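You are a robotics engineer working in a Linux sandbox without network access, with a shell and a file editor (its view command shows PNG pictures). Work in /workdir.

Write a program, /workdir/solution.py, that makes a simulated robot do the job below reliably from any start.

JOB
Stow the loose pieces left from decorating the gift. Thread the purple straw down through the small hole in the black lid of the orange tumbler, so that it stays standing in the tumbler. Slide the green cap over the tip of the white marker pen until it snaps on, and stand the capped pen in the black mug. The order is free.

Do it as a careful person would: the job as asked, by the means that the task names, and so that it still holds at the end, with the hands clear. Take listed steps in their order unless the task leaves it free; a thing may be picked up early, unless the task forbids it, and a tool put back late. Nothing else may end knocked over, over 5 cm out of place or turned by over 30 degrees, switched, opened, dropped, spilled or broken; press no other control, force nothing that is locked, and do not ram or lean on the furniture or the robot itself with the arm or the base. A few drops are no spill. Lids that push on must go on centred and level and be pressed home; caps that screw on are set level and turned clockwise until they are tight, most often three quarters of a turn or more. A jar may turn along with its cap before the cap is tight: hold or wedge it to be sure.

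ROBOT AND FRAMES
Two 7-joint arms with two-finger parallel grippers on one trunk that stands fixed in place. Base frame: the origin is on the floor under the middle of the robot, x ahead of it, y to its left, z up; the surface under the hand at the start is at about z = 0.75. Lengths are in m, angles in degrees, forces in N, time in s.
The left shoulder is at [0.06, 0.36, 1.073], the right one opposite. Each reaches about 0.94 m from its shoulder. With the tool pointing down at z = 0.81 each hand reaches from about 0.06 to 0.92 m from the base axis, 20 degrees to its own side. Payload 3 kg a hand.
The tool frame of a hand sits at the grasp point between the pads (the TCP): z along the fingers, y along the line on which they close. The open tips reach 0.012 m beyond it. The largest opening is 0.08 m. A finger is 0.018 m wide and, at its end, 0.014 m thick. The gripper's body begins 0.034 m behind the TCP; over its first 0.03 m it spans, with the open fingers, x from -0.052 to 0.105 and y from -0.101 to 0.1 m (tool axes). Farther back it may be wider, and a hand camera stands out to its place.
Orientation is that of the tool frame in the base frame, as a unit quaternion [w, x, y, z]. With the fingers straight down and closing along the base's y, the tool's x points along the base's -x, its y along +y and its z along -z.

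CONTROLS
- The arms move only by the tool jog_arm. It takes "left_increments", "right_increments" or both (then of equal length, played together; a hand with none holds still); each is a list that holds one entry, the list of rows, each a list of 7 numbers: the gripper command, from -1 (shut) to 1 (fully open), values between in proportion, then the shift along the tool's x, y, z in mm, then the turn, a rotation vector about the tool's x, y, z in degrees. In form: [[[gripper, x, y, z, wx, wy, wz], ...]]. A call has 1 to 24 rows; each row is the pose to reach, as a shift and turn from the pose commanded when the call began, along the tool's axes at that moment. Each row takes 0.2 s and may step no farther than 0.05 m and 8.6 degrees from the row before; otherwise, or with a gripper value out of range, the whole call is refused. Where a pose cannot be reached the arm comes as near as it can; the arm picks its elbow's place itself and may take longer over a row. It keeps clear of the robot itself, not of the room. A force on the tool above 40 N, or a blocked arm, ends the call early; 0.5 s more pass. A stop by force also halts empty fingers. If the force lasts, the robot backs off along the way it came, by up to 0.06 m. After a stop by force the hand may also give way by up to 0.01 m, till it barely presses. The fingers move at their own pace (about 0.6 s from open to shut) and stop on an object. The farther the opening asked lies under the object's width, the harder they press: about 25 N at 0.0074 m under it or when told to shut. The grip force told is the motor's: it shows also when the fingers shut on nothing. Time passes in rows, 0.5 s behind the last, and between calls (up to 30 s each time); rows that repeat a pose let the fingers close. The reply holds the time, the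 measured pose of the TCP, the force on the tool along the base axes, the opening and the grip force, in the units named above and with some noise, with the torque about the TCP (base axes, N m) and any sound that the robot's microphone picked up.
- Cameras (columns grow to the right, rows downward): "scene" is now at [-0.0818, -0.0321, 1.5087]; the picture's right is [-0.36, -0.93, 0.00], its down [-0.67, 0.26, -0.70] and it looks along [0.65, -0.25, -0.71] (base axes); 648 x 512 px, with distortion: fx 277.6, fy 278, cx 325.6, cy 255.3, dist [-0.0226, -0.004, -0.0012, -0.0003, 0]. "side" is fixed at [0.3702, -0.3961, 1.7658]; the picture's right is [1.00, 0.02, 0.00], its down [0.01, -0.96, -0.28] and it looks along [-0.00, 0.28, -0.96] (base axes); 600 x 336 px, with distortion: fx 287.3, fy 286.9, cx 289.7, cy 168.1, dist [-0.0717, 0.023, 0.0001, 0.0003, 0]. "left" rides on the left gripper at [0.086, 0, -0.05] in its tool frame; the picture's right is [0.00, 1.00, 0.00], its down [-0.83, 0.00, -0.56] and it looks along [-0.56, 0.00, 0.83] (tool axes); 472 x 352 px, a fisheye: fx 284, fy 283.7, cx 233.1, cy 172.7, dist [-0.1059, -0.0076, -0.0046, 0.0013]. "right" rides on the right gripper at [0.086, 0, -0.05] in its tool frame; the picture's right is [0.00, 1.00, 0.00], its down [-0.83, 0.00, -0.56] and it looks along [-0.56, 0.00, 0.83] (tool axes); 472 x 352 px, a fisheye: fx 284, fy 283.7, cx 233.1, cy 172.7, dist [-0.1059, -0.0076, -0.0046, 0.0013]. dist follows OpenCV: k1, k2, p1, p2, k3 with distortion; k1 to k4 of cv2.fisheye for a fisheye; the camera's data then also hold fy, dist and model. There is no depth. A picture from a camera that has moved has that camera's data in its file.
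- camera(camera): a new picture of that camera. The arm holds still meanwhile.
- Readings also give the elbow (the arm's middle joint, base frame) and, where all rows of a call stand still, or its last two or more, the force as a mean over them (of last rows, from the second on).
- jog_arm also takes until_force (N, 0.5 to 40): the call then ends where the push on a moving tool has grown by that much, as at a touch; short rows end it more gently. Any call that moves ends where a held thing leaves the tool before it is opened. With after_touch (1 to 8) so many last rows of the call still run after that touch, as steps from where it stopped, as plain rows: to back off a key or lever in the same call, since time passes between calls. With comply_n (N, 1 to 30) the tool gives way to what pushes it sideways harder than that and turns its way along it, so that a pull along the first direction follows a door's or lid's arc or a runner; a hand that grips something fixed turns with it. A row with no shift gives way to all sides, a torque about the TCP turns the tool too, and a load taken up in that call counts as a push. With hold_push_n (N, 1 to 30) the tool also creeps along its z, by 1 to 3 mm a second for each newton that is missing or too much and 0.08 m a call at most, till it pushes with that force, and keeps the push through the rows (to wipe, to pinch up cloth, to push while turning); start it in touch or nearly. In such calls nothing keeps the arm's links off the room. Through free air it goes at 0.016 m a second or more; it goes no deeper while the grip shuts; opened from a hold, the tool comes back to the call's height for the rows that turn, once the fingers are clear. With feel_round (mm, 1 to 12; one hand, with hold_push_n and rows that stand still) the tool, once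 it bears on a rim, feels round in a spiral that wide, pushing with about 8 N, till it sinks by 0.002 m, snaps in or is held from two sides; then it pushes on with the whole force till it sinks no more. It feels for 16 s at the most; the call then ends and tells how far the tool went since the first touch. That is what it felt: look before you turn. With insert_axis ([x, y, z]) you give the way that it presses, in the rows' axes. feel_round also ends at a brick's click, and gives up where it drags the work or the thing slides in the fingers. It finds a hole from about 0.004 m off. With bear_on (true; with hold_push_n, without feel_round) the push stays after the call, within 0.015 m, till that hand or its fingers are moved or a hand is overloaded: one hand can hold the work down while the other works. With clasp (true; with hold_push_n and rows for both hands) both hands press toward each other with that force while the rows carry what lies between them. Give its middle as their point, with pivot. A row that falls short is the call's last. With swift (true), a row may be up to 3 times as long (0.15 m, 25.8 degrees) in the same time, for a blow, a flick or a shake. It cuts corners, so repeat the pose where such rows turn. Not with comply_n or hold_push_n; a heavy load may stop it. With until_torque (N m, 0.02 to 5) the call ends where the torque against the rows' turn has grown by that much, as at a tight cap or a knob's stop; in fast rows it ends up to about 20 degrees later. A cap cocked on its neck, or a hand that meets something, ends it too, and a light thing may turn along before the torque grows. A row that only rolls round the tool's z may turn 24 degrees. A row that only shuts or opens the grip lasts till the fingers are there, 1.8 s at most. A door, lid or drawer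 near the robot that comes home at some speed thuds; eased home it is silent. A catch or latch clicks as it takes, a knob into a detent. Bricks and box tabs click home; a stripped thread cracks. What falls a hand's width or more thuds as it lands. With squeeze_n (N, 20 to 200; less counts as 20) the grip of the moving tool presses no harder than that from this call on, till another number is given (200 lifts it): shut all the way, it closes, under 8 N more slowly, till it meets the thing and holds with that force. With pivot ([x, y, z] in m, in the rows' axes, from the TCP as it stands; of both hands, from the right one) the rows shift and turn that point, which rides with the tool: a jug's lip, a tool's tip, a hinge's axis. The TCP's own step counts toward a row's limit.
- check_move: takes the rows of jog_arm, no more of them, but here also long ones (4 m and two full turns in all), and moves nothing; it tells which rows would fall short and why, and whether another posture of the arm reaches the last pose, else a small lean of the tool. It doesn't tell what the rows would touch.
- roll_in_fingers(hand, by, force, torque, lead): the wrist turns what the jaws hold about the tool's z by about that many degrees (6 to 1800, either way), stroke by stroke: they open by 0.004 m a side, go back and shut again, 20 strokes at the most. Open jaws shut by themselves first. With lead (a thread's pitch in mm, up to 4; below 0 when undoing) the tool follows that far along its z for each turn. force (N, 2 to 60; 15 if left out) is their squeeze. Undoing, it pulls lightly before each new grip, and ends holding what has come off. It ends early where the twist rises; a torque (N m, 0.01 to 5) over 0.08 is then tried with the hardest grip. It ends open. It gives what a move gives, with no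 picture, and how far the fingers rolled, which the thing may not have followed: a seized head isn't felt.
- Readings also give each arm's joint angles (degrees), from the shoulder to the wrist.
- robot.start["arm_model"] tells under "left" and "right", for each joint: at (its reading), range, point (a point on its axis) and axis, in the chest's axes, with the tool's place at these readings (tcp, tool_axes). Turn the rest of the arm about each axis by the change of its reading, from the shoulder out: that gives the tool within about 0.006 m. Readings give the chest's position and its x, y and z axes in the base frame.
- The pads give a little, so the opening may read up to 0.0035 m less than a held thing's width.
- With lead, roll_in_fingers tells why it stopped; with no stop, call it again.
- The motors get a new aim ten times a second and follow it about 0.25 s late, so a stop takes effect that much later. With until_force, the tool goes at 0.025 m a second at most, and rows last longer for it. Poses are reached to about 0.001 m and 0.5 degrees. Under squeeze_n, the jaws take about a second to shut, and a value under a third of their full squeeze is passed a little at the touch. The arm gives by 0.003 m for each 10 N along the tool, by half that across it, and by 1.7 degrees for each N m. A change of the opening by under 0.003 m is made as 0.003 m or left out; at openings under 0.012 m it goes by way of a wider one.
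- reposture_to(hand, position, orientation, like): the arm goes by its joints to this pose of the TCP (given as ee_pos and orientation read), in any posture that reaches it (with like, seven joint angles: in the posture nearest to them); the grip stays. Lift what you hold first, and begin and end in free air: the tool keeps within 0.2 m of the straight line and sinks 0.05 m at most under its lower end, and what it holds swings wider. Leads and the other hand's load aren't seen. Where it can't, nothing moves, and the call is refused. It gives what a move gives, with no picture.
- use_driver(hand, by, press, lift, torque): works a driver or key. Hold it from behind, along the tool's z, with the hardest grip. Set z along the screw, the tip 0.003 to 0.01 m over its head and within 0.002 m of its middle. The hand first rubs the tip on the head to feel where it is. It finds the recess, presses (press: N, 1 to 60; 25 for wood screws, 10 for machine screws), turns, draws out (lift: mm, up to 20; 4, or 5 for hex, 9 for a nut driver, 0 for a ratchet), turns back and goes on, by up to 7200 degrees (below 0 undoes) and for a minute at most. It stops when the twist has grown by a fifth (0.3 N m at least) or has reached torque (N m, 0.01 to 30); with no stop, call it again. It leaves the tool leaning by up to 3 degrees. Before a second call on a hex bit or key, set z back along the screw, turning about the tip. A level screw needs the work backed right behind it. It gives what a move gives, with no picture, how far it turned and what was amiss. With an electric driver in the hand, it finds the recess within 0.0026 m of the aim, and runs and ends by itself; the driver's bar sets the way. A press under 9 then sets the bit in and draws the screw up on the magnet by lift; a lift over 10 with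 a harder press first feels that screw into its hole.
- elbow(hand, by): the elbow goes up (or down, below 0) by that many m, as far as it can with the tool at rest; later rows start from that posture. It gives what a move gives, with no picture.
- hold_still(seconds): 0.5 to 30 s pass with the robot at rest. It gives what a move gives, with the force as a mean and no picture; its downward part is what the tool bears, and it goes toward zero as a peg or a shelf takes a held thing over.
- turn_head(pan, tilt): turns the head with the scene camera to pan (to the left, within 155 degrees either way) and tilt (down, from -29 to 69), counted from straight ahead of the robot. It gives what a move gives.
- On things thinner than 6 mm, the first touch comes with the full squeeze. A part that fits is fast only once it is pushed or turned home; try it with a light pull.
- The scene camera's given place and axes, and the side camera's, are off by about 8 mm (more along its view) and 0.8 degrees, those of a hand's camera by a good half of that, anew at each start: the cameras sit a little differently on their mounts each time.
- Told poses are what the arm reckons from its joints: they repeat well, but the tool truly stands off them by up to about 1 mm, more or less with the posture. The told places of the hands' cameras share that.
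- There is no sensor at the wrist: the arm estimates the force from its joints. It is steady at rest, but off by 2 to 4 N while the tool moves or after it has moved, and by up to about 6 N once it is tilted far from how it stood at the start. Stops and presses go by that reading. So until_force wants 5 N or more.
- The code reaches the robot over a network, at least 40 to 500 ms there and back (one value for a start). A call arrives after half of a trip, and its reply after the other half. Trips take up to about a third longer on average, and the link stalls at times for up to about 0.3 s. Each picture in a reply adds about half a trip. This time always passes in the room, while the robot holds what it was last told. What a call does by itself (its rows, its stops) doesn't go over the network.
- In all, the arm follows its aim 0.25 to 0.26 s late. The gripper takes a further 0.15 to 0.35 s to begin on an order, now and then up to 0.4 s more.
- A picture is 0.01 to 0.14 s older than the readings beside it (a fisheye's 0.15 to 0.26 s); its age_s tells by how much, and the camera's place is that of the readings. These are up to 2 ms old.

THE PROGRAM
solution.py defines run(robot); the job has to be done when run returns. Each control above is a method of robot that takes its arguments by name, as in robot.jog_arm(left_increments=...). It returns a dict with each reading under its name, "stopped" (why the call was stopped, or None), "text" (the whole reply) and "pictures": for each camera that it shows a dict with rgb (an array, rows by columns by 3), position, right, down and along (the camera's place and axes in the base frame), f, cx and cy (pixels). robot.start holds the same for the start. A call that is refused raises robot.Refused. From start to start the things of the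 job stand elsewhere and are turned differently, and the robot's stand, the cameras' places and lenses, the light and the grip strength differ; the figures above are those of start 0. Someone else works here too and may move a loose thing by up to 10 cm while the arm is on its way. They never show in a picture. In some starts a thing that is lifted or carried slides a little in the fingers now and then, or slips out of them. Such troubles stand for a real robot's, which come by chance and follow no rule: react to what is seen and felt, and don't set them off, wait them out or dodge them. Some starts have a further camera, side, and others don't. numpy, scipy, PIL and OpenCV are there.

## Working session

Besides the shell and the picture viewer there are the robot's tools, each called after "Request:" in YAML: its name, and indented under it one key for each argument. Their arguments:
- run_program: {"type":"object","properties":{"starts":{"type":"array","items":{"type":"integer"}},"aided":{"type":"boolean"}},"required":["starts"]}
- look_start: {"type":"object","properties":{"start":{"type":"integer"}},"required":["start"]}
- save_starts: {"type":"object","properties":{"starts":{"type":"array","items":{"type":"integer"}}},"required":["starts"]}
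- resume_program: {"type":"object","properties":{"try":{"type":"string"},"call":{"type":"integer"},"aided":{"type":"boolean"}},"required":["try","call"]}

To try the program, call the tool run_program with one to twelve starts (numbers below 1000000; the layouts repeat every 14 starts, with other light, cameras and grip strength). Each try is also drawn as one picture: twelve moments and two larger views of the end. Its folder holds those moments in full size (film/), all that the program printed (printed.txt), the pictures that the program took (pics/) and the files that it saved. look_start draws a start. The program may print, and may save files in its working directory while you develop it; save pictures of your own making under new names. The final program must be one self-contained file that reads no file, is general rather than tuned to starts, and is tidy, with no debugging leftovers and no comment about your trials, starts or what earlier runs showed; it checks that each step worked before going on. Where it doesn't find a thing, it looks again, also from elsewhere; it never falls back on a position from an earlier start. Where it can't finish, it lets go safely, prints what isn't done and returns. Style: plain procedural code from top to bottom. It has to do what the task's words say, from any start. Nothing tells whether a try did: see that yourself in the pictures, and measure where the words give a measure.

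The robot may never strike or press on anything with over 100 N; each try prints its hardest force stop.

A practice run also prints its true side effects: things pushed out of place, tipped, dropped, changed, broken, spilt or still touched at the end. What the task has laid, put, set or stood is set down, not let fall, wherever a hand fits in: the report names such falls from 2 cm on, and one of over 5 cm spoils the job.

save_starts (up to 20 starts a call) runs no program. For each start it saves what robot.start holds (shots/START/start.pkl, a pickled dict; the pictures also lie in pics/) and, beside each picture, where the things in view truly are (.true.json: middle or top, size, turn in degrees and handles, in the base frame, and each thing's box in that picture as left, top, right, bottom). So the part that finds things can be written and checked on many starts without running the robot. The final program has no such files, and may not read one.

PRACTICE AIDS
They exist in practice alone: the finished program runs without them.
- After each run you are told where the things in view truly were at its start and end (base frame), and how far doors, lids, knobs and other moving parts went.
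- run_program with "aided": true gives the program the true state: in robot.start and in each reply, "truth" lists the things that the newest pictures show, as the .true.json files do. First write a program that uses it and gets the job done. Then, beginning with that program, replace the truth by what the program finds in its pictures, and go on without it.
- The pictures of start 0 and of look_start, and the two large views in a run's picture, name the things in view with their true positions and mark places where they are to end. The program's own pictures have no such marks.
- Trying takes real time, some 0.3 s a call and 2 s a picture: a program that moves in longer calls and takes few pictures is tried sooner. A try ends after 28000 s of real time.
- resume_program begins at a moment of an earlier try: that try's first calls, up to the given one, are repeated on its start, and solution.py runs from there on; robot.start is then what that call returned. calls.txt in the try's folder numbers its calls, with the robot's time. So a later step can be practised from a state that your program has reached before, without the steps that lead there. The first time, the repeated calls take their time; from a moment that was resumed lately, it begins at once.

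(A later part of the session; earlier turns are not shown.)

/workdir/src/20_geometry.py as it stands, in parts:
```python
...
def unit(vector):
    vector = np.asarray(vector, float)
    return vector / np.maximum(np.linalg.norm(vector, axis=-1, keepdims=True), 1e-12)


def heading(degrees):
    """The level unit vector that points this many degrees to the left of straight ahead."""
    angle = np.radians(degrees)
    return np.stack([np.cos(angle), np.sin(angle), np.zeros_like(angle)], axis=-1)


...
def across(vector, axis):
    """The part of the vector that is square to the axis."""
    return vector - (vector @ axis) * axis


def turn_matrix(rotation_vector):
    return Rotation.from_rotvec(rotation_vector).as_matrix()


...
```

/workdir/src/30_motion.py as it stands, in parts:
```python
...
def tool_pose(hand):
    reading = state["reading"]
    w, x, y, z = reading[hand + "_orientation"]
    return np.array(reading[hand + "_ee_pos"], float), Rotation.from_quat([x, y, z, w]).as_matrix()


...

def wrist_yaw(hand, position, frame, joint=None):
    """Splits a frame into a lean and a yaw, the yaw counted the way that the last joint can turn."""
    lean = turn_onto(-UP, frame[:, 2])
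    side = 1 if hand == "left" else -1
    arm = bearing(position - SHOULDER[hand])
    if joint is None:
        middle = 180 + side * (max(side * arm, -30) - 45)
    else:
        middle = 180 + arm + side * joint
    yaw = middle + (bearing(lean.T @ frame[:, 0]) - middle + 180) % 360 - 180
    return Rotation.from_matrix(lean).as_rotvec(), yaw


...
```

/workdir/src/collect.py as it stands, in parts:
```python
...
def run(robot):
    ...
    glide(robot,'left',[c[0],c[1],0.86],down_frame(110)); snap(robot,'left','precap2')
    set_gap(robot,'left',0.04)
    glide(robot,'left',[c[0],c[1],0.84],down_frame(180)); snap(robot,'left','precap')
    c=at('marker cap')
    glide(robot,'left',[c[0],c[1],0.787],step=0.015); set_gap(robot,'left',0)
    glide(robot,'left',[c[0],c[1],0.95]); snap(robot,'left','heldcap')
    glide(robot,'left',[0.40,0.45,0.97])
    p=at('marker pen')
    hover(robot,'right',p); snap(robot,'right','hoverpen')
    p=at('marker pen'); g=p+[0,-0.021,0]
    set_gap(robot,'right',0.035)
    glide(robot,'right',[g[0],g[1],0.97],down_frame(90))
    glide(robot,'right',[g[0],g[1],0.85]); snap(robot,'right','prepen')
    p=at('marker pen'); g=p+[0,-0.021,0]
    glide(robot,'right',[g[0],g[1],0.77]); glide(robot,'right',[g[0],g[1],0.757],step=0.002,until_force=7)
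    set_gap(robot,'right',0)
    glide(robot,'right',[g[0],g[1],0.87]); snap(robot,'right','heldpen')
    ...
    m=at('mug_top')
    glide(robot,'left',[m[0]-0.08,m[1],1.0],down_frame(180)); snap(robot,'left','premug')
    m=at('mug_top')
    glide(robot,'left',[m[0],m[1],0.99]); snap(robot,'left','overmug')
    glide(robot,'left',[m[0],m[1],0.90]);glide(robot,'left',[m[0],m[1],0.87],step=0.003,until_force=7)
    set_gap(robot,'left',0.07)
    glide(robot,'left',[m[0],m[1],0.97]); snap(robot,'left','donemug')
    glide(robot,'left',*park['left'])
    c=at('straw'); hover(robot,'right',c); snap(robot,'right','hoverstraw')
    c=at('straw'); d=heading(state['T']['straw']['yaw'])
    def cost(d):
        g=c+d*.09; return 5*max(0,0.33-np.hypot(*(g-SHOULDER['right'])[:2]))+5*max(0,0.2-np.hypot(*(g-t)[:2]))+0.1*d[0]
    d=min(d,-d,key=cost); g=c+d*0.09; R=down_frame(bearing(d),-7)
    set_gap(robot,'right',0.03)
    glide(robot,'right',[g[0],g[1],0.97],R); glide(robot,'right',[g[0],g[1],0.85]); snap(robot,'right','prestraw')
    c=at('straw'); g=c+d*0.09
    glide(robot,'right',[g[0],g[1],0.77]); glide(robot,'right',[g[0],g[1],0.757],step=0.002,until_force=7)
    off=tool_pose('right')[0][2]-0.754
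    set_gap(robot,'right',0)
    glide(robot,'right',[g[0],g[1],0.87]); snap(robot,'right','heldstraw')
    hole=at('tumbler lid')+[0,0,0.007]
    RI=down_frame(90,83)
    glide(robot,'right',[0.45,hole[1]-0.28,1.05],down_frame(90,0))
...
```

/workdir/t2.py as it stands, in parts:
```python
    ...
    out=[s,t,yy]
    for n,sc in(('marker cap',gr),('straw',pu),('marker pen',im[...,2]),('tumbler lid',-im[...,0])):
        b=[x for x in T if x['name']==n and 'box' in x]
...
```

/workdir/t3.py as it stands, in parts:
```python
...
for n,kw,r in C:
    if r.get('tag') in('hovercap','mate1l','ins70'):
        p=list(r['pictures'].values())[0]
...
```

View /workdir/v/m.png

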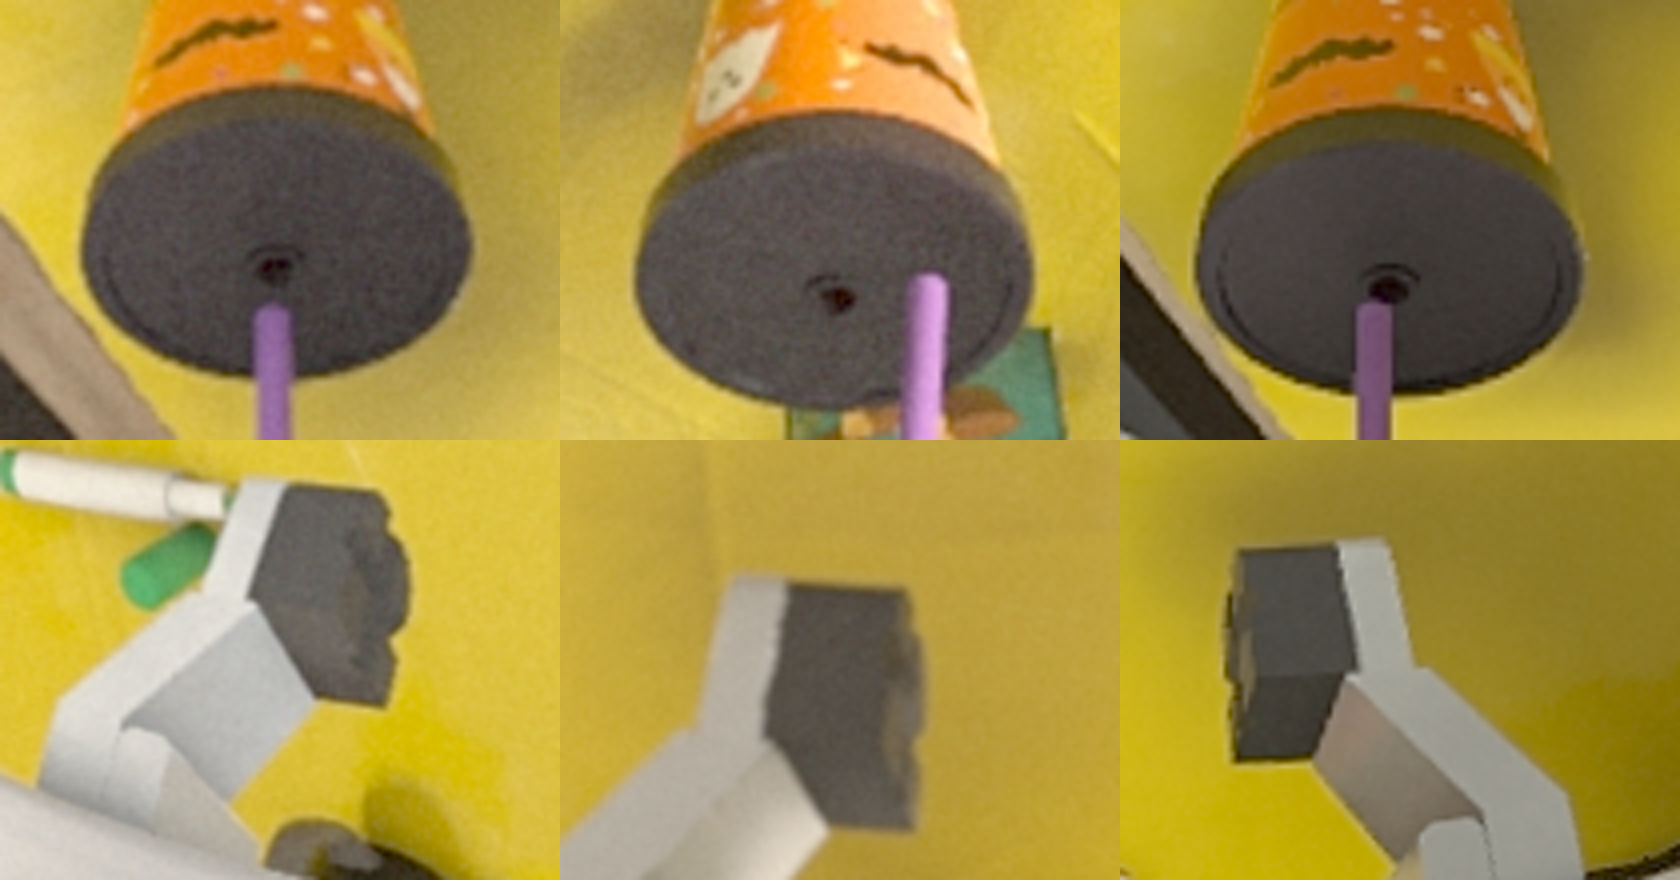

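```bash
cd /workdir && cat > src/10_head.py <<'E'
"""Caps the marker pen and stands it in the mug, then threads the straw into the tumbler."""

import cv2
import numpy as np
from scipy.ndimage import map_coordinates
from scipy.spatial.transform import Rotation

UP = np.array([0.0, 0.0, 1.0])
TABLE = 0.75
SHOULDER = {"left": np.array([0.06, 0.36, 1.073]), "right": np.array([0.06, -0.36, 1.073])}
CAMERA_PLACE = np.array([0.086, 0.0, -0.051])
CAMERA_ELEVATION = 55.7

# A shape is a row of cylinders along one axis: (from, to, radius, colour).
PEN = [(0.0, 0.004, 0.0082, "white"), (0.004, 0.012, 0.0084, "green"), (0.012, 0.088, 0.0082, "white"),
       (0.088, 0.109, 0.0055, "white"), (0.109, 0.118, 0.002, "green")]
CAP = [(0.0, 0.047, 0.00875, "green")]
CAPPED_PEN = [(0.0, 0.047, 0.00875, "green"), (0.047, 0.123, 0.0082, "white"), (0.123, 0.131, 0.0084, "green"),
              (0.131, 0.135, 0.0082, "white")]
STRAW = [(0.0, 0.23, 0.004, "purple")]
LID = [(-0.014, 0.0, 0.049, "black")]

state = {}
E
cat > src/40_vision.py <<'E'


# ------------------------------------------------------------------ vision

def ramp(value, low, high):
    return np.clip((value - low) / (high - low), 0, 1)


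def colour_maps(rgb):
    """For each colour, how much every pixel looks like it, from 0 to 1."""
    red, green, blue = np.moveaxis(cv2.GaussianBlur(rgb, (0, 0), 0.7), 2, 0)
    bright = np.maximum(np.maximum(red, green), blue)
    least = np.minimum(np.minimum(red, green), blue)
    scale = bright + 15
    hue = green / (red + 1)
    yellow = ramp((np.minimum(red, green) - blue) / scale, 0.25, 0.45) * ramp(hue, 0.58, 0.7) * ramp(hue, 1.2, 1.05)
    return {"yellow": yellow * ramp(bright, 40, 70),
            "other": 1 - yellow,
            "glare": ramp(least, 215, 240),
            "green": ramp((green - red) / scale, 0.0, 0.25) * ramp((green - blue) / scale, 0.03, 0.2),
            "purple": ramp((np.minimum(red, blue) - green) / (scale + 25), -0.02, 0.16),
            "orange": ramp((red - blue) / scale, 0.5, 0.7) * ramp(hue, 0.68, 0.56) * ramp(bright, 60, 100),
            "white": ramp((bright - least) / scale, 0.6, 0.35) * ramp(bright, 45, 80) * ramp(hue, 1.25, 1.1),
            "black": ramp(bright, 130, 70) * ramp(bright - least, 65, 35)}


def shot_of(picture):
    rgb = picture["rgb"].astype(np.float32)
    return {"place": np.array(picture["position"], float),
            "axes": np.column_stack([picture["right"], picture["down"], picture["along"]]),
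            "focal": np.array([picture["f"], picture["fy"]]), "centre": np.array([picture["cx"], picture["cy"]]),
            "bend": np.r_[picture["dist"][::-1], 1.0], "rgb": rgb, **colour_maps(rgb)}


def project(shot, points):
    """Column and row of each point in the fisheye picture; far outside it for what the lens can't see."""
    local = (points - shot["place"]) @ shot["axes"]
    radius = np.hypot(local[..., 0], local[..., 1]) + 1e-12
    angle = np.arctan2(radius, local[..., 2])
    pixels = local[..., :2] * (angle * np.polyval(shot["bend"], angle ** 2) / radius)[..., None]
    return np.where((angle < 1.0)[..., None], pixels * shot["focal"] + shot["centre"], -100.0)


def sample(image, pixels):
    return map_coordinates(image, [pixels[..., 1], pixels[..., 0]], order=1)


def colour_at(shot, colour, points):
    return sample(shot[colour], project(shot, points))


def pixel_size(shot, points):
    return np.linalg.norm(points - shot["place"], axis=-1, keepdims=True) / shot["focal"][0]


def likeness(shot, shape, origins, axes):
    """How well the picture shows the shape in each of these poses, from 0 to 1."""
    view = unit(origins + axes * shape[-1][1] / 2 - shot["place"])
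    side = unit(np.cross(axes, view))[:, None]
    margin = 0.002 + 2 * pixel_size(shot, origins)
    scores = []
    for start, end, radius, colour in shape:
        if end - start > 0.005:
            count = int(np.clip((end - start) / 0.006, 1, 12))
            line = origins[:, None] + np.linspace(start, end, 2 * count + 1)[1::2, None] * axes[:, None]
            flanks = [colour_at(shot, colour, line + sign * side * (radius + margin[:, None])) for sign in (1, -1)]
            scores.append(np.mean(colour_at(shot, colour, line) * (1 - 0.4 * (flanks[0] + flanks[1])), axis=1))
    score = (np.mean(scores, axis=0) + np.min(scores, axis=0)) / 2
    slant = np.abs(np.sum(axes * view, axis=-1, keepdims=True))
    for way, (start, end, radius, colour) in ((-1, shape[0]), (1, shape[-1])):
        beyond = (radius * slant + margin) / np.sqrt(1.01 - slant ** 2)
        score = score * (1 - 0.25 * colour_at(shot, colour, origins + axes * ((end if way > 0 else start) + way * beyond)))
    return score


def outline(shot, shape, origin, axis):
    """Points on the shape's edges as the camera sees it, with their outward directions and inner colours."""
    eye = shot["place"] - origin
    toward = unit(across(eye, axis))
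    side = np.cross(axis, toward)
    radii = [0.0] + [piece[2] for piece in shape] + [0.0]
    points, outward, colours = [], [], []
    for index, (start, end, radius, colour) in enumerate(shape):
        near = min(radius / (eye @ toward), 0.9)
        count = int(min((end - start) / 0.003, 30))
        for sign in (1, -1):
            normal = near * toward + sign * np.sqrt(1 - near ** 2) * side
            points.append(origin + np.linspace(start, end, count + 2)[1:-1, None] * axis + radius * normal)
            outward.append(np.tile(normal, (count, 1)))
            colours += [colour] * count
        for way, level, neighbour in ((-1, start, radii[index]), (1, end, radii[index + 2])):
            step = neighbour < radius - 0.001
            if step or (colour == "green" and neighbour < radius + 0.001):
                half = np.linspace(np.arcsin(neighbour / radius) + 0.15 if step else 0.15, 1.1 + 5 * radius, int(2 + 300 * radius))
                turns = np.r_[-half, half][:, None]
                face_seen = step and way * (eye @ axis - level) > 0
                spokes = np.sin(turns) * side + np.cos(turns) * (-toward if face_seen else toward)
                rim = origin + level * axis + radius * spokes
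                normal = unit(np.cross(np.cross(axis, spokes), rim - shot["place"]))
                points.append(rim)
                outward.append(normal * np.sign(normal @ (way * axis))[:, None])
                colours += [colour] * len(rim)
    return np.vstack(points), np.vstack(outward), np.array(colours)


def find_edges(shot, points, outward, colours, reach):
    """Looks up to reach pixels to either side for where each colour ends. Gives the planes of sight and weights."""
    size = pixel_size(shot, points)
    steps = np.arange(-reach - 3, reach + 3.1, 0.5)
    pixels = project(shot, points[:, None] + (outward * size)[:, None] * steps[:, None])
    member = np.zeros(pixels.shape[:2])
    for colour in set(colours):
        member[colours == colour] = sample(shot[colour], pixels[colours == colour])
    rgb = np.stack([sample(shot["rgb"][..., channel], pixels) for channel in range(3)], axis=-1)
    height, width = shot["rgb"].shape[:2]
    inside = np.all((pixels > 0) & (pixels < [width - 1, height - 1]), axis=-1)
    ending = np.clip(member[:, :-10] - member[:, 10:], 0, 1) * inside[:, :-10] * inside[:, 10:]
    slope = np.linalg.norm(rgb[:, 7:-3] - rgb[:, 3:-7], axis=-1)
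    steps = steps[5:-5]
    best = np.argmax(ending * np.sqrt(slope) / (1 + (steps / (2 * reach)) ** 2), axis=1)
    close = np.abs(steps - steps[best, None]) < 1.6
    mass = np.clip(slope * close - 0.5 * np.max(slope * close, axis=1, keepdims=True), 0, None) + 1e-9 * close
    rays = unit(points + outward * size * (mass @ steps / mass.sum(axis=1))[:, None] - shot["place"])
    planes = unit(outward - np.sum(outward * rays, axis=1, keepdims=True) * rays) / size
    return planes, ramp(ending[np.arange(len(best)), best], 0.25, 0.6)


def fit(edges_of, spread, reaches):
    """Adjusts numbers, which are 0 give or take spread, till the edges that they imply lie on those in the pictures.

    edges_of(numbers) lists (shot, points, outward, colours). Gives the numbers and, for each entry, the share
    of its points that found their edge."""
    spread = np.asarray(spread, float)
    numbers = np.zeros(len(spread))

    def misfit(trial):
        return np.concatenate([np.sum((edges[1] - edges[0]["place"]) * planes, axis=1)
                               for edges, (planes, _) in zip(edges_of(trial), marks)])

    for reach in reaches:
        marks = [find_edges(*edges, reach) for edges in edges_of(numbers)]
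        trust = np.concatenate([weights for _, weights in marks])
        slopes = np.column_stack([(misfit(numbers + nudge) - misfit(numbers - nudge)) * 50 for nudge in np.diag(spread / 100)])
        errors, change = misfit(numbers), np.zeros(len(spread))
        for tolerance in np.geomspace(reach, max(reach / 6, 0.6), 8):
            weighted = slopes.T * trust / (1 + ((errors + slopes @ change) / tolerance) ** 2) ** 2
            change = -np.linalg.solve(weighted @ slopes + 2 * np.eye(len(spread)), weighted @ errors + 2 * numbers / spread)
        numbers = numbers + change * spread
    agree = trust * (np.abs(misfit(numbers)) < 1.5)
    return numbers, [part.mean() for part in np.split(agree, np.cumsum([len(weights) for _, weights in marks])[:-1])]
E
cat > off.py <<'E'
import pickle,glob,time
for f in sorted(glob.glob('src/[1-9]*.py')): exec(open(f).read())
np.set_printoptions(precision=4,suppress=True,linewidth=200)
def load(run):
    C=pickle.load(open(f'runs/{run}/calls.pkl','rb')); out={}; last=None; T={}
    for i,(n,kw,r) in enumerate(C):
        if 'left_ee_pos' in r: last=r
        if n=='camera' and kw['camera'] in('left','right'):
            for t in r.get('truth',[]):
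                if 'centre' in t: T[t['name']]=t
            out[r.get('tag',i)]=dict(pic=r['pictures'][kw['camera']],hand=kw['camera'],reading=last,truth=dict(T))
    return out
def draw(shot,edge_list,reach=3,sc=2,extra=()):
    im=cv2.resize(shot['rgb'][:,:,::-1].astype('uint8'),None,fx=sc,fy=sc,interpolation=cv2.INTER_CUBIC)
    for pts,outw,col in edge_list:
        planes,w=find_edges(shot,pts,outw,col,reach)
        err=np.sum((pts-shot['place'])*planes,1)
        for p,e,ww in zip(project(shot,pts),err,w):
            c=(255,0,0) if ww<.3 else (0,255,0) if abs(e)<1.5 else (0,0,255)
            cv2.circle(im,tuple(int(v) for v in np.round(((p+.5)*sc-.5)*4)),5,c,-1,cv2.LINE_AA,2)
    for p in extra: cv2.circle(im,tuple(int(v) for v in np.round(((project(shot,p)+.5)*sc-.5))),3,(255,0,255),-1)
    return im
def save(ims,cols,name='v/m.png'):
    ims=list(ims)
    while len(ims)%cols: ims.append(np.zeros_like(ims[0]))
    cv2.imwrite(name,np.vstack([np.hstack(ims[i:i+cols]) for i in range(0,len(ims),cols)]))
def pose_of(d,hand=None):
    state['reading']=d['reading']; return tool_pose(hand or d['hand'])
def tc(d,n): return np.array(d['truth'][n]['centre'])
E
cat > t4.py <<'E'
exec(open('off.py').read())
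# true mounts from known objects
res={}
ims=[]
for s in (3,4,5,7):
    D=load(f'007_start{s}')
    for hand,views in (('left',[('hovercap','cp'),('precap2','cp'),('precap','cp'),('heldcap','p'),('cal1left','cp'),('ins130','l'),('ins70','l')]),('right',[('hoverpen','p'),('prepen','p'),('hoverstraw','s'),('prestraw','s'),('cal1right','s')])):
        views=[(D[t],shot_of(D[t]['pic']),k) for t,k in views if t in D]
        def edges_of(v):
            out=[]
            for d,sh,k in views:
                p,F=pose_of(d)
                s2={**sh,'place':sh['place']+F@v[:3],'axes':turn_matrix(F@v[3:6])@sh['axes']}
                if 'c' in k: out.append((s2,*outline(s2,CAP,np.r_[tc(d,'marker cap')[:2]+v[6:8],0.797],-UP)))
                if 'p' in k:
                    a=heading(90+v[10]); out.append((s2,*outline(s2,PEN,np.r_[tc(d,'marker pen')[:2]+v[8:10],0.7583]-a*0.059,a)))
                if 's' in k:
                    a=heading(d['truth']['straw']['yaw']+v[13]); out.append((s2,*outline(s2,STRAW,np.r_[tc(d,'straw')[:2]+v[11:13],0.754]-a*0.115,a)))
                if 'l' in k: out.append((s2,*outline(s2,LID,np.r_[tc(d,'tumbler lid')[:2],0.927],UP)))
            return out
        t=time.time()
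        v,q=fit(edges_of,[.004]*3+[.008]*3+[.0003]*4+[1,.0003,.0003,.5],(16,10,6,3,3))
        print(s,hand,v[:3]*1000,np.degrees(v[3:6]),v[6:]*1000,np.round(q,2),round(time.time()-t,1))
        res[s,hand]=v[:6]
        if s==3:
            E=edges_of(v)
            for d,sh,k in views[:3]:
                es=[e for e in E if e[0]['rgb'] is sh['rgb']]
                ims.append(draw(es[0][0],[e[1:] for e in es],sc=2)[:560,150:780])
pickle.dump(res,open('mounts.pkl','wb'))
save(ims,3)
E
python3 t4.py
```

```text
3 left [-1.2594 -0.919  -6.5287] [0. 0. 0.] [  0.2514   0.1043   0.2915  -0.3992 758.6196   0.       0.       0.    ] [1.   0.94 0.93 0.9  0.85 0.7  0.94 1.   0.89 0.86 0.9 ] 0.8
3 right [ 0.8837 -1.336   4.3025] [0. 0. 0.] [   0.        0.       -0.0462    0.0102 1224.7919    0.0933    0.1115  637.3646] [0.95 0.81 0.99 1.   0.56] 0.3
4 left [0.1059 1.6281 0.6555] [0. 0. 0.] [  0.2141  -0.0081   0.5013  -0.5605 782.4821   0.       0.       0.    ] [0.96 0.94 0.87 0.88 0.89 0.86 0.93 0.87 0.92 0.81 0.93] 0.7
4 right [-9.5856  0.6999  7.0968] [0. 0. 0.] [   0.        0.       -0.1333   -0.2907  691.904    -0.2062    0.3594 -104.7726] [0.93 0.61 0.78 0.88 0.85] 0.3
5 left [ 4.9708  2.6654 -5.1088] [0. 0. 0.] [  0.1966   0.0661  -0.0475  -0.1675 410.218    0.       0.       0.    ] [0.98 0.96 0.98 0.89 0.93 0.67 0.93 0.11 0.62] 0.6
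5 right [-2.9474  4.8086  6.1869] [0. 0. 0.] [  0.       0.       0.5129   0.1071 938.2309  -0.0985   0.0863 247.1201] [0.93 0.9  1.   1.   0.99] 0.3
7 left [ 6.7733  2.2921 -6.4062] [0. 0. 0.] [  0.185    0.1752  -0.0346  -0.4317 748.938    0.       0.       0.    ] [0.74 0.87 0.98 0.86 0.91 0.81 0.96 0.72 0.58 0.81 0.91] 0.7
7 right [-0.5543 -3.6972 -4.0822] [0. 0. 0.] [  0.       0.       0.4956  -0.1137 702.0434  -0.0471   0.1762  92.7387] [0.93 0.79 0.99 0.99 0.74] 0.3
```

View /workdir/v/m.png

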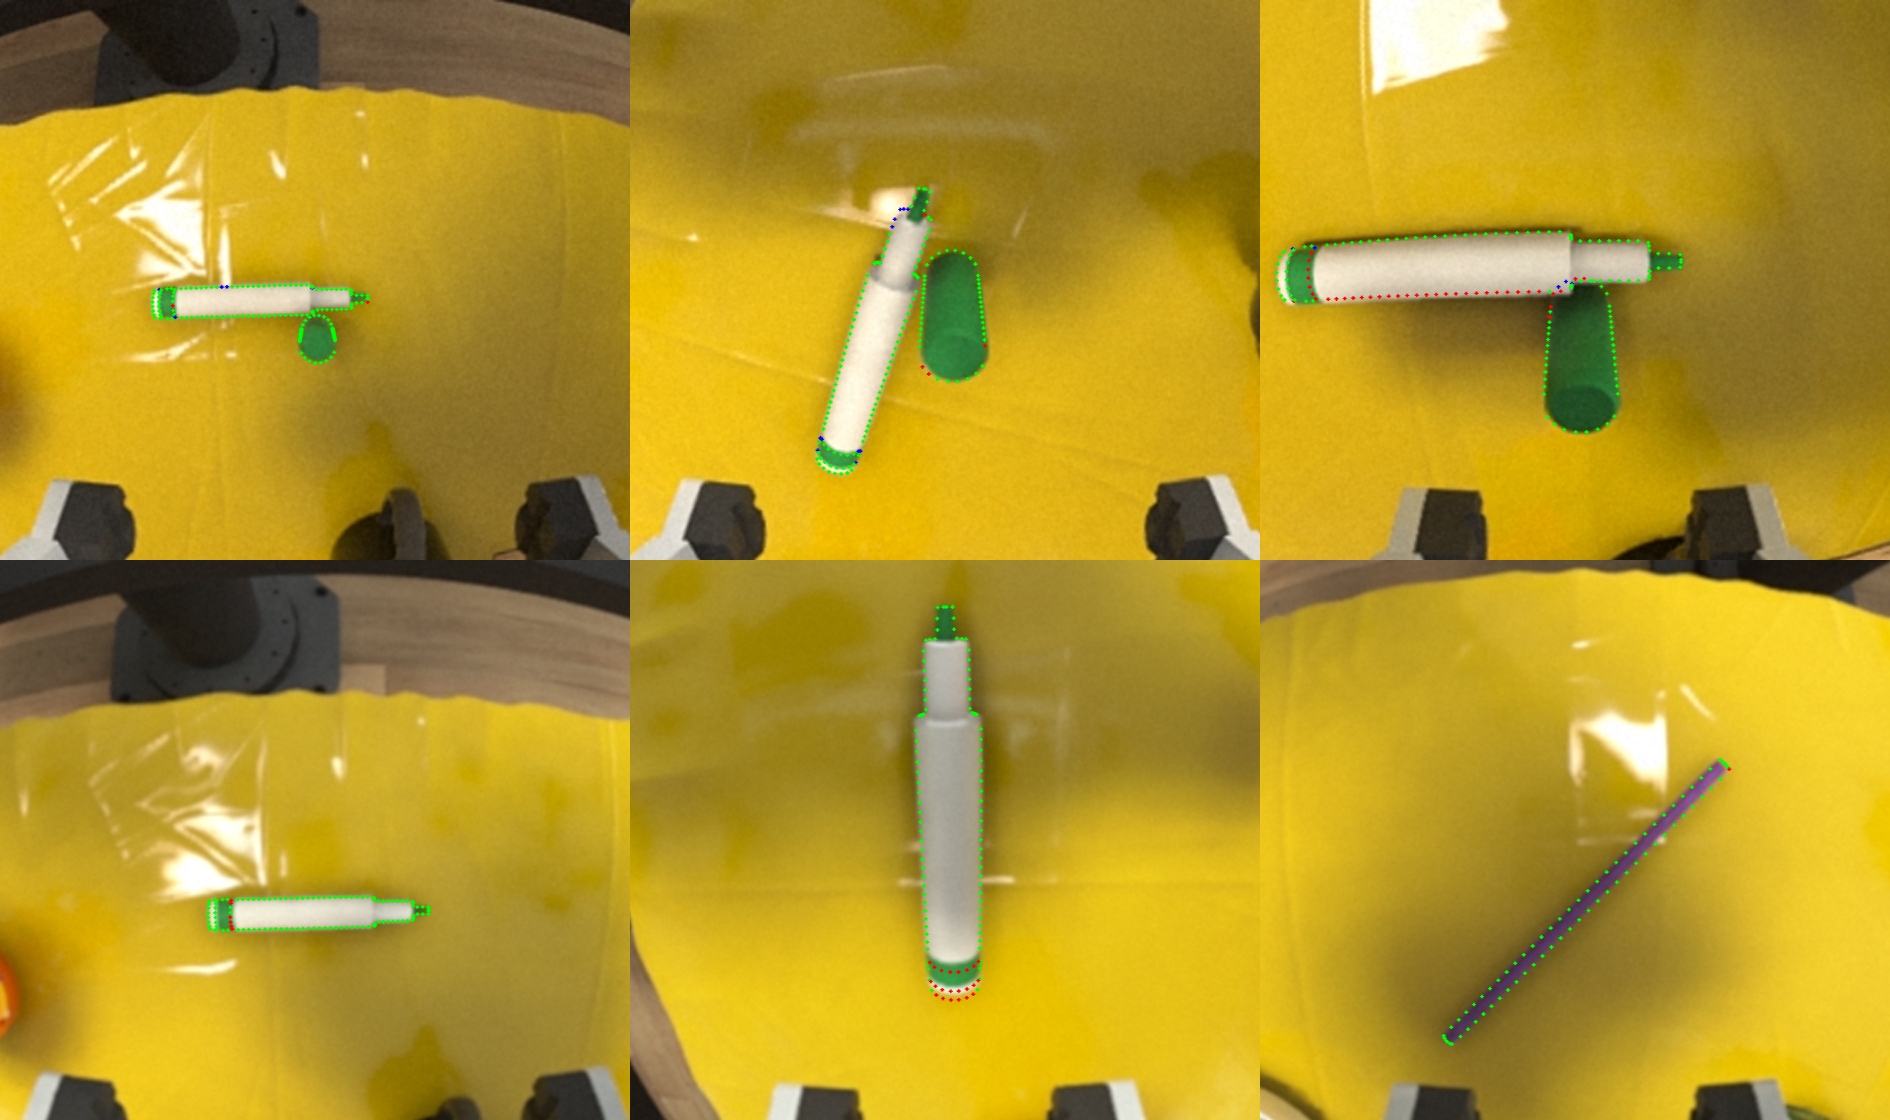

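```bash
cd /workdir && python3 - <<'E'
s=open('src/40_vision.py').read()
s=s.replace('''    return planes, ramp(ending''','''    return planes @ shot["axes"], ramp(ending''')
s=s.replace('''np.sum((edges[1] - edges[0]["place"]) * planes, axis=1)
                               for edges, (planes, _) in''','''np.sum((points - shot["place"]) @ shot["axes"] * planes, axis=1)
                               for (shot, points, _, _), (planes, _) in''')
open('src/40_vision.py','w').write(s)
s=open('off.py').read()
s=s.replace("(pts-shot['place'])*planes","(pts-shot['place'])@shot['axes']*planes")
open('off.py','w').write(s)
E
cat > t4.py <<'E'
exec(open('off.py').read())
import builtins
ims=[]; sets=[]
for s in (3,4,5,7):
    D=load(f'007_start{s}')
    for hand,views in (('left',[('hovercap','cp'),('precap2','cp'),('precap','cp'),('heldcap','p'),('cal1left','cp'),('ins130','l'),('ins70','l')]),('right',[('hoverpen','p'),('prepen','p'),('hoverstraw','s'),('prestraw','s')])):
        sets.append((s,hand,[(D[t],shot_of(D[t]['pic']),k) for t,k in views if t in D]))
# freeze the sample counts: use shapes whose counts do not change under small nudges
def shapes(w):
    pen=[(0,.0035+w[0],.0082+w[4],'white'),(.0035+w[0],.0131+w[1],.0084+w[4],'green'),(.0131+w[1],.0881+w[2],.0082+w[4],'white'),(.0881+w[2],.1091+w[3],.0055+w[5],'white'),(.1091+w[3],.1181+w[10],.002+w[6],'green')]
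    return pen,[(0,.047,.00875+w[7],'green')],[(-.014+w[9],w[11],.049+w[8],'black')]
def edges_of(V):
    out=[]; pen,cap,lid=shapes(V[:12])
    for i,(s,hand,views) in enumerate(sets):
        v=V[12+14*i:26+14*i]
        for d,sh,k in views:
            p,F=pose_of(d)
            s2={**sh,'place':sh['place']+F@v[:3],'axes':turn_matrix(F@v[3:6])@sh['axes']}
            if 'c' in k: out.append((s2,*outline(s2,cap,np.r_[tc(d,'marker cap')[:2]+v[6:8],0.797],-UP)))
            if 'p' in k:
                a=heading(90.8+v[10]); out.append((s2,*outline(s2,pen,np.r_[tc(d,'marker pen')[:2]+v[8:10],0.7583]-a*0.059,a)))
            if 's' in k:
                a=heading(d['truth']['straw']['yaw']+v[13]); out.append((s2,*outline(s2,STRAW,np.r_[tc(d,'straw')[:2]+v[11:13],0.754]-a*0.115,a)))
            if 'l' in k: out.append((s2,*outline(s2,lid,np.r_[tc(d,'tumbler lid')[:2],0.927],UP)))
    return out
src=open('src/40_vision.py').read()
o=src[src.index('def outline'):src.index('def find_edges')].replace("int(min((end - start) / 0.003, 30))","{0:1,1:3,2:25,3:7,4:3}[index] if len(shape)>1 else {'green':15,'black':4,'purple':30}[colour]").replace("int(2 + 300 * radius)","16 if colour=='black' else 4")
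exec(o)
V,q=fit(edges_of,[.001]*12+([.005]*3+[.008]*3+[.0003]*4+[.5,.0003,.0003,.5])*len(sets),(16,10,6,3,3))
print(shapes(V[:12]))
res={}
for i,(s,hand,_) in enumerate(sets):
    v=V[12+14*i:26+14*i]; res[s,hand]=v[:6]
    print(s,hand,(v[:3]*1000).round(1),np.degrees(v[3:6]).round(2),(v[6:10]*1000).round(1))
print(np.round(q,2))
pickle.dump(res,open('mounts.pkl','wb'))
E
time python3 t4.py
```

```text
([(0, np.float64(0.0038971305520953976), np.float64(0.008494053953093253), 'white'), (np.float64(0.0038971305520953976), np.float64(0.013463482479380746), np.float64(0.008694053953093252), 'green'), (np.float64(0.013463482479380746), np.float64(0.08713134527527816), np.float64(0.008494053953093253), 'white'), (np.float64(0.08713134527527816), np.float64(0.10799759811778223), np.float64(0.005456813617562994), 'white'), (np.float64(0.10799759811778223), np.float64(0.11750451107661947), np.float64(0.0022182577251945316), 'green')], [(0, 0.047, np.float64(0.008640729930911192), 'green')], [(np.float64(-0.014113397325167724), np.float64(-0.0006771737026392123), np.float64(0.04894967641350723), 'black')])
3 left [ 0.4 -2.4 -5.9] [-0.35 -0.38 -0.18] [0.2 0.1 0.1 0.1]
3 right [-0.4 -1.2  1.2] [-0.27  0.49  0.4 ] [0.  0.  0.1 0.2]
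4 left [0.8 0.3 0.7] [-0.31 -0.12 -0.1 ] [ 0.1 -0.2  0.2 -0.3]
4 right [-5.6 -0.   9.2] [-0.26 -1.01 -0.08] [0.  0.  0.1 0. ]
5 left [ 3.5  1.4 -4.4] [ 0.1   0.29 -0.74] [ 0.   0.1 -0.   0.1]
5 right [-4.2  4.3  6.6] [-0.19  0.17  0.18] [0.  0.  0.4 0.3]
7 left [ 5.9  0.1 -6.3] [-0.3   0.21 -0.63] [ 0.  -0.1  0.  -0.2]
7 right [ 0.6 -4.6 -4.1] [-0.02 -0.21 -0.4 ] [0.  0.  0.4 0.3]
[1.   0.96 0.93 0.9  0.93 0.96 0.98 1.   0.89 0.85 0.94 0.98 0.94 1.   0.97 1.   0.94 0.98 0.88 0.85 0.91 0.96 0.87 0.92 0.82 0.93 0.98 0.94 0.92 1.   1.   0.96 1.   0.89 0.89 0.96 0.99 1.   0.88
 0.98 0.95 1.   1.   1.   0.94 1.   0.88 0.89 0.96 0.98 1.   0.79 0.78 0.93 0.98 0.94 1.   0.95]
real	0m49.004s
user	0m49.379s
sys	0m0.592s
```

```bash
cd /workdir && cat > t5.py <<'E'
exec(open('off.py').read())
M=pickle.load(open('mounts.pkl','rb')); ims=[]
for s in (3,4,5,7):
    D=load(f'007_start{s}')
    for hand in('left','right'):
      for t in('cal0','cal1'):
        d=D[t+hand]; sh=shot_of(d['pic']); v=M[s,hand]; p,F=pose_of(d); g=d['reading'][hand+'_finger_gap']
        s2={**sh,'place':sh['place']+F@v[:3],'axes':turn_matrix(F@v[3:6])@sh['axes']}
        if t=='cal0': print(s,hand,g,F.T@(s2['place']-p))
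        Y,Z=np.meshgrid(np.arange(-.006,.034,.0002),np.arange(.018,-.034,-.0002))
        P=np.stack([0*Y+.009,(Y+g/2),Z],-1)@F.T+p
        px=project(s2,P); im=np.stack([sample(sh['rgb'][...,c],px) for c in(2,1,0)],-1).astype('uint8').copy()
        for y in(0,.01,.02,.03): cv2.line(im,(int((y+.006)/.0002),0),(int((y+.006)/.0002),300),(255,0,0),1)
        for z in(.01,0,-.01,-.02): cv2.line(im,(0,int((.018-z)/.0002)),(300,int((.018-z)/.0002)),(255,0,0),1)
        ims.append(im)
save(ims,8)
E
python3 t5.py
```

```text
3 left 0.08 [ 0.0874 -0.0022 -0.0574]
3 right 0.08 [ 0.086  -0.0014 -0.0504]
4 left 0.08 [ 0.0875 -0.0002 -0.0512]
4 right 0.08 [ 0.0813  0.0001 -0.0422]
5 left 0.08 [ 0.0902  0.0014 -0.056 ]
5 right 0.08 [ 0.0828  0.0043 -0.0448]
7 left 0.08 [ 0.0927 -0.0003 -0.0579]
7 right 0.08 [ 0.0877 -0.0041 -0.0558]
```

View /workdir/v/m.png

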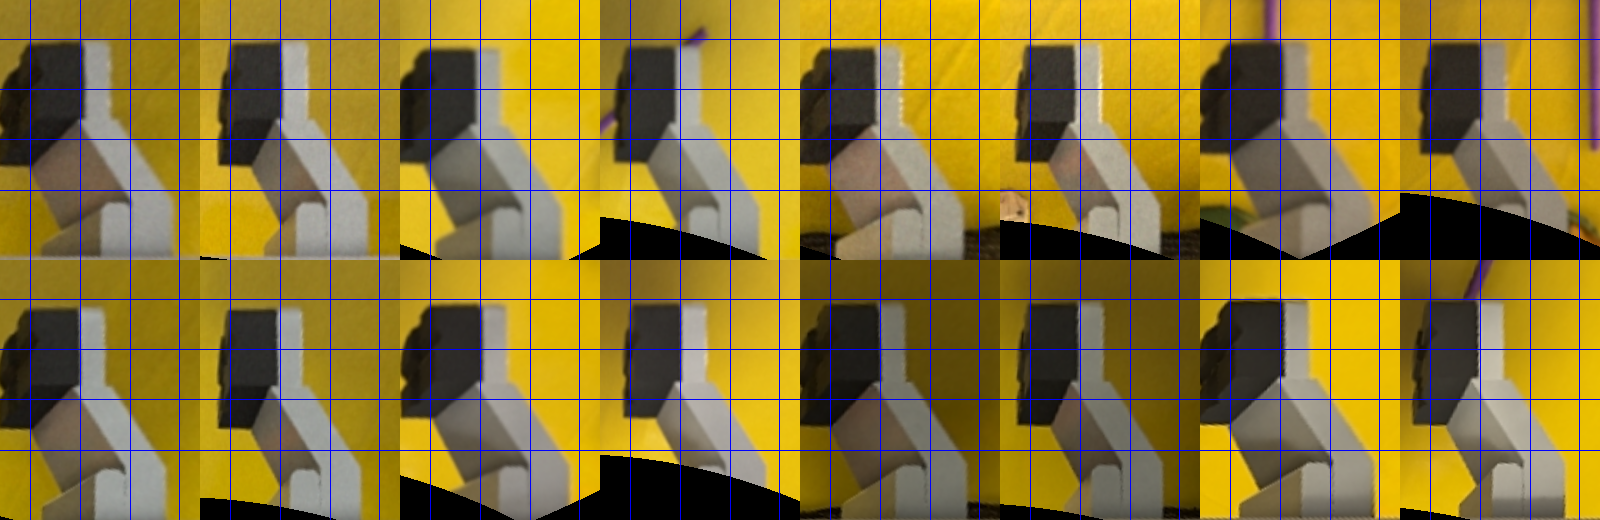

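```bash
cd /workdir && python3 - <<'E'
s=open('src/10_head.py').read()
a=s.index('PEN = ['); b=s.index('state = {}')
s=s[:a]+'''PEN = [(0.0, 0.004, 0.0084, "white"), (0.004, 0.0135, 0.0086, "green"), (0.0135, 0.0873, 0.0084, "white"),
       (0.0873, 0.1082, 0.0055, "white"), (0.1082, 0.1177, 0.0022, "green")]
CAP = [(0.0, 0.047, 0.0087, "green")]
CAPPED_PEN = [(0.0, 0.047, 0.0087, "green"), (0.047, 0.121, 0.0084, "white"), (0.121, 0.1305, 0.0086, "green"),
              (0.1305, 0.1345, 0.0084, "white")]
STRAW = [(0.0, 0.23, 0.004, "purple")]
LID = [(-0.014, -0.0007, 0.049, "black")]

'''+s[b:]
open('src/10_head.py','w').write(s)
E
cat > t6.py <<'E'
exec(open('off.py').read())
M=pickle.load(open('mounts.pkl','rb')); ims=[]
def finger_outline(gap,w=np.zeros(6)):
    E=[((.001,.0088+w[0]),(.014,.0088+w[0]+w[1])),((.015+w[2],.0075),(.015+w[2]+w[3],-.005)),((.0185+w[4],-.0085),(.0268+w[4]+w[5],-.0215))]
    P=[];O=[]
    for a,b in E:
        for side in(1,-1):
            y,z=np.linspace(a,b,10).T
            P.append(np.column_stack([np.full(10,.009),side*(gap/2+y),z])); O.append(np.tile(unit([0,side*(a[1]-b[1]),b[0]-a[0]]),(10,1)))
    return np.vstack(P),np.vstack(O),np.full(60,'other')
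S=[]
for s in (3,4,5,7):
    D=load(f'007_start{s}')
    for hand in('left','right'):
        S.append((s,hand,[(D[t+hand],shot_of(D[t+hand]['pic'])) for t in('cal0','cal1')]))
def ed(views,hand,v,w):
    out=[]
    for d,sh in views:
        p,F=pose_of(d); g=d['reading'][hand+'_finger_gap']
        s2={**sh,'place':sh['place']+F@v[:3],'axes':turn_matrix(F@v[3:6])@sh['axes']}
        P,O,c=finger_outline(g,w); out.append((s2,P@F.T+p,O@F.T,c))
    return out
V,q=fit(lambda V:sum([ed(views,h,M[s,h]+V[6+6*i:12+6*i],V[:6]) for i,(s,h,views) in enumerate(S)],[]),[.002]*6+([.0002]*3+[.001]*3)*8,(8,4,3))
w=V[:6]; print(w*1000,np.round(q,2))
for s,h,views in S:
  for vs in (views,views[:1]):
    v,q=fit(lambda v:ed(vs,h,v,w),[.005]*3+[.007]*3,(30,15,6,3,3))
    d,sh=views[0]; p,F=pose_of(d); errs=[]
    for z in(0,.08,.25):
        X=p+F@[0,0,z]; px=[project({**sh,'place':sh['place']+F@u[:3],'axes':turn_matrix(F@u[3:6])@sh['axes']},X) for u in(v,M[s,h])]
        errs.append(((px[0]-px[1])*pixel_size(sh,X)*1000).round(1))
    print(s,h,((v-M[s,h])[:3]*1000).round(1),np.degrees(v-M[s,h])[3:].round(2),np.round(q,2),*errs)
E
time python3 t6.py
```

```text
[ 0.2531  0.3464 -0.1203  0.1432 -0.8351  0.2574] [0.86 1.   0.98 0.87 1.   0.98 0.87 0.98 0.83 0.83 0.98 0.97 1.   0.95 0.65 0.97]
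3 left [-0.5  0.1 -0.8] [0.28 0.33 0.35] [0.88 1.  ] [ 0.7 -0.3] [1.  0.1] [1.9 1. ]
3 left [-1.1  0.2 -0.5] [0.2  0.4  0.31] [0.88] [ 0.5 -0.3] [ 0.7 -0.1] [1.3 1. ]
3 right [1.1 0.2 0.6] [ 0.23 -0.46 -0.17] [0.98 0.97] [-0.3  0.3] [0.1 0. ] [ 0.7 -1.2]
3 right [ 0.8 -0.2  0.7] [ 0.12 -0.33 -0.28] [0.98] [-0.1  0.4] [0.1 0.1] [ 0.4 -0.8]
4 left [-0.2  1.   0.2] [0.24 0.07 0.07] [1.   0.98] [-0.6  0.2] [-0.3  0.1] [0.4 0.2]
4 left [-0.5  1.1  0.4] [0.26 0.2  0.1 ] [1.] [-0.7  0.4] [-0.3  0.4] [0.5 0.7]
4 right [-0.7 -0.2 -1.6] [-0.13  0.98  0.33] [0.89 0.97] [ 0.7 -0.1] [0.4 1.2] [0.  4.1]
4 right [-0.8 -0.2 -1.4] [-0.13  1.    0.34] [0.89] [ 0.6 -0. ] [0.4 1.2] [-0.   4.1]
5 left [0.5 1.1 1. ] [ 0.31 -0.26  0.44] [0.85 1.  ] [-0.1  0.6] [0.3 0.2] [ 1.3 -0.7]
5 left [0.1 1.1 1.1] [ 0.27 -0.21  0.39] [0.83] [-0.2  0.5] [0.2 0.1] [ 1.  -0.7]
5 right [ 0.3 -0.7  0.1] [-0.06 -0.13 -0.05] [1. 1.] [ 0.7 -0. ] [ 0.5 -0.1] [ 0.4 -0.4]
5 right [-0.  -0.7  0. ] [-0.03 -0.   -0.07] [1.] [0.7 0. ] [ 0.6 -0. ] [ 0.5 -0. ]
7 left [-0.4  1.5  0.4] [ 0.35 -0.15  0.43] [1.   0.94] [-0.4 -0.1] [ 0.  -0.5] [ 1.1 -1. ]
7 left [-0.5  1.7  0.4] [ 0.37 -0.13  0.5 ] [1.] [-0.5 -0.1] [ 0.  -0.5] [ 1.1 -1. ]
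7 right [-1.4  1.2  0.1] [0.17 0.17 0.46] [0.98 0.9 ] [-0.3 -0.4] [-0.1 -0.6] [ 0.4 -0.4]
7 right [-1.6  0.9 -0.2] [0.09 0.32 0.4 ] [0.98] [-0.2 -0.4] [-0.1 -0.6] [0.1 0.1]
real	0m2.578s
user	0m2.846s
sys	0m0.185s
```

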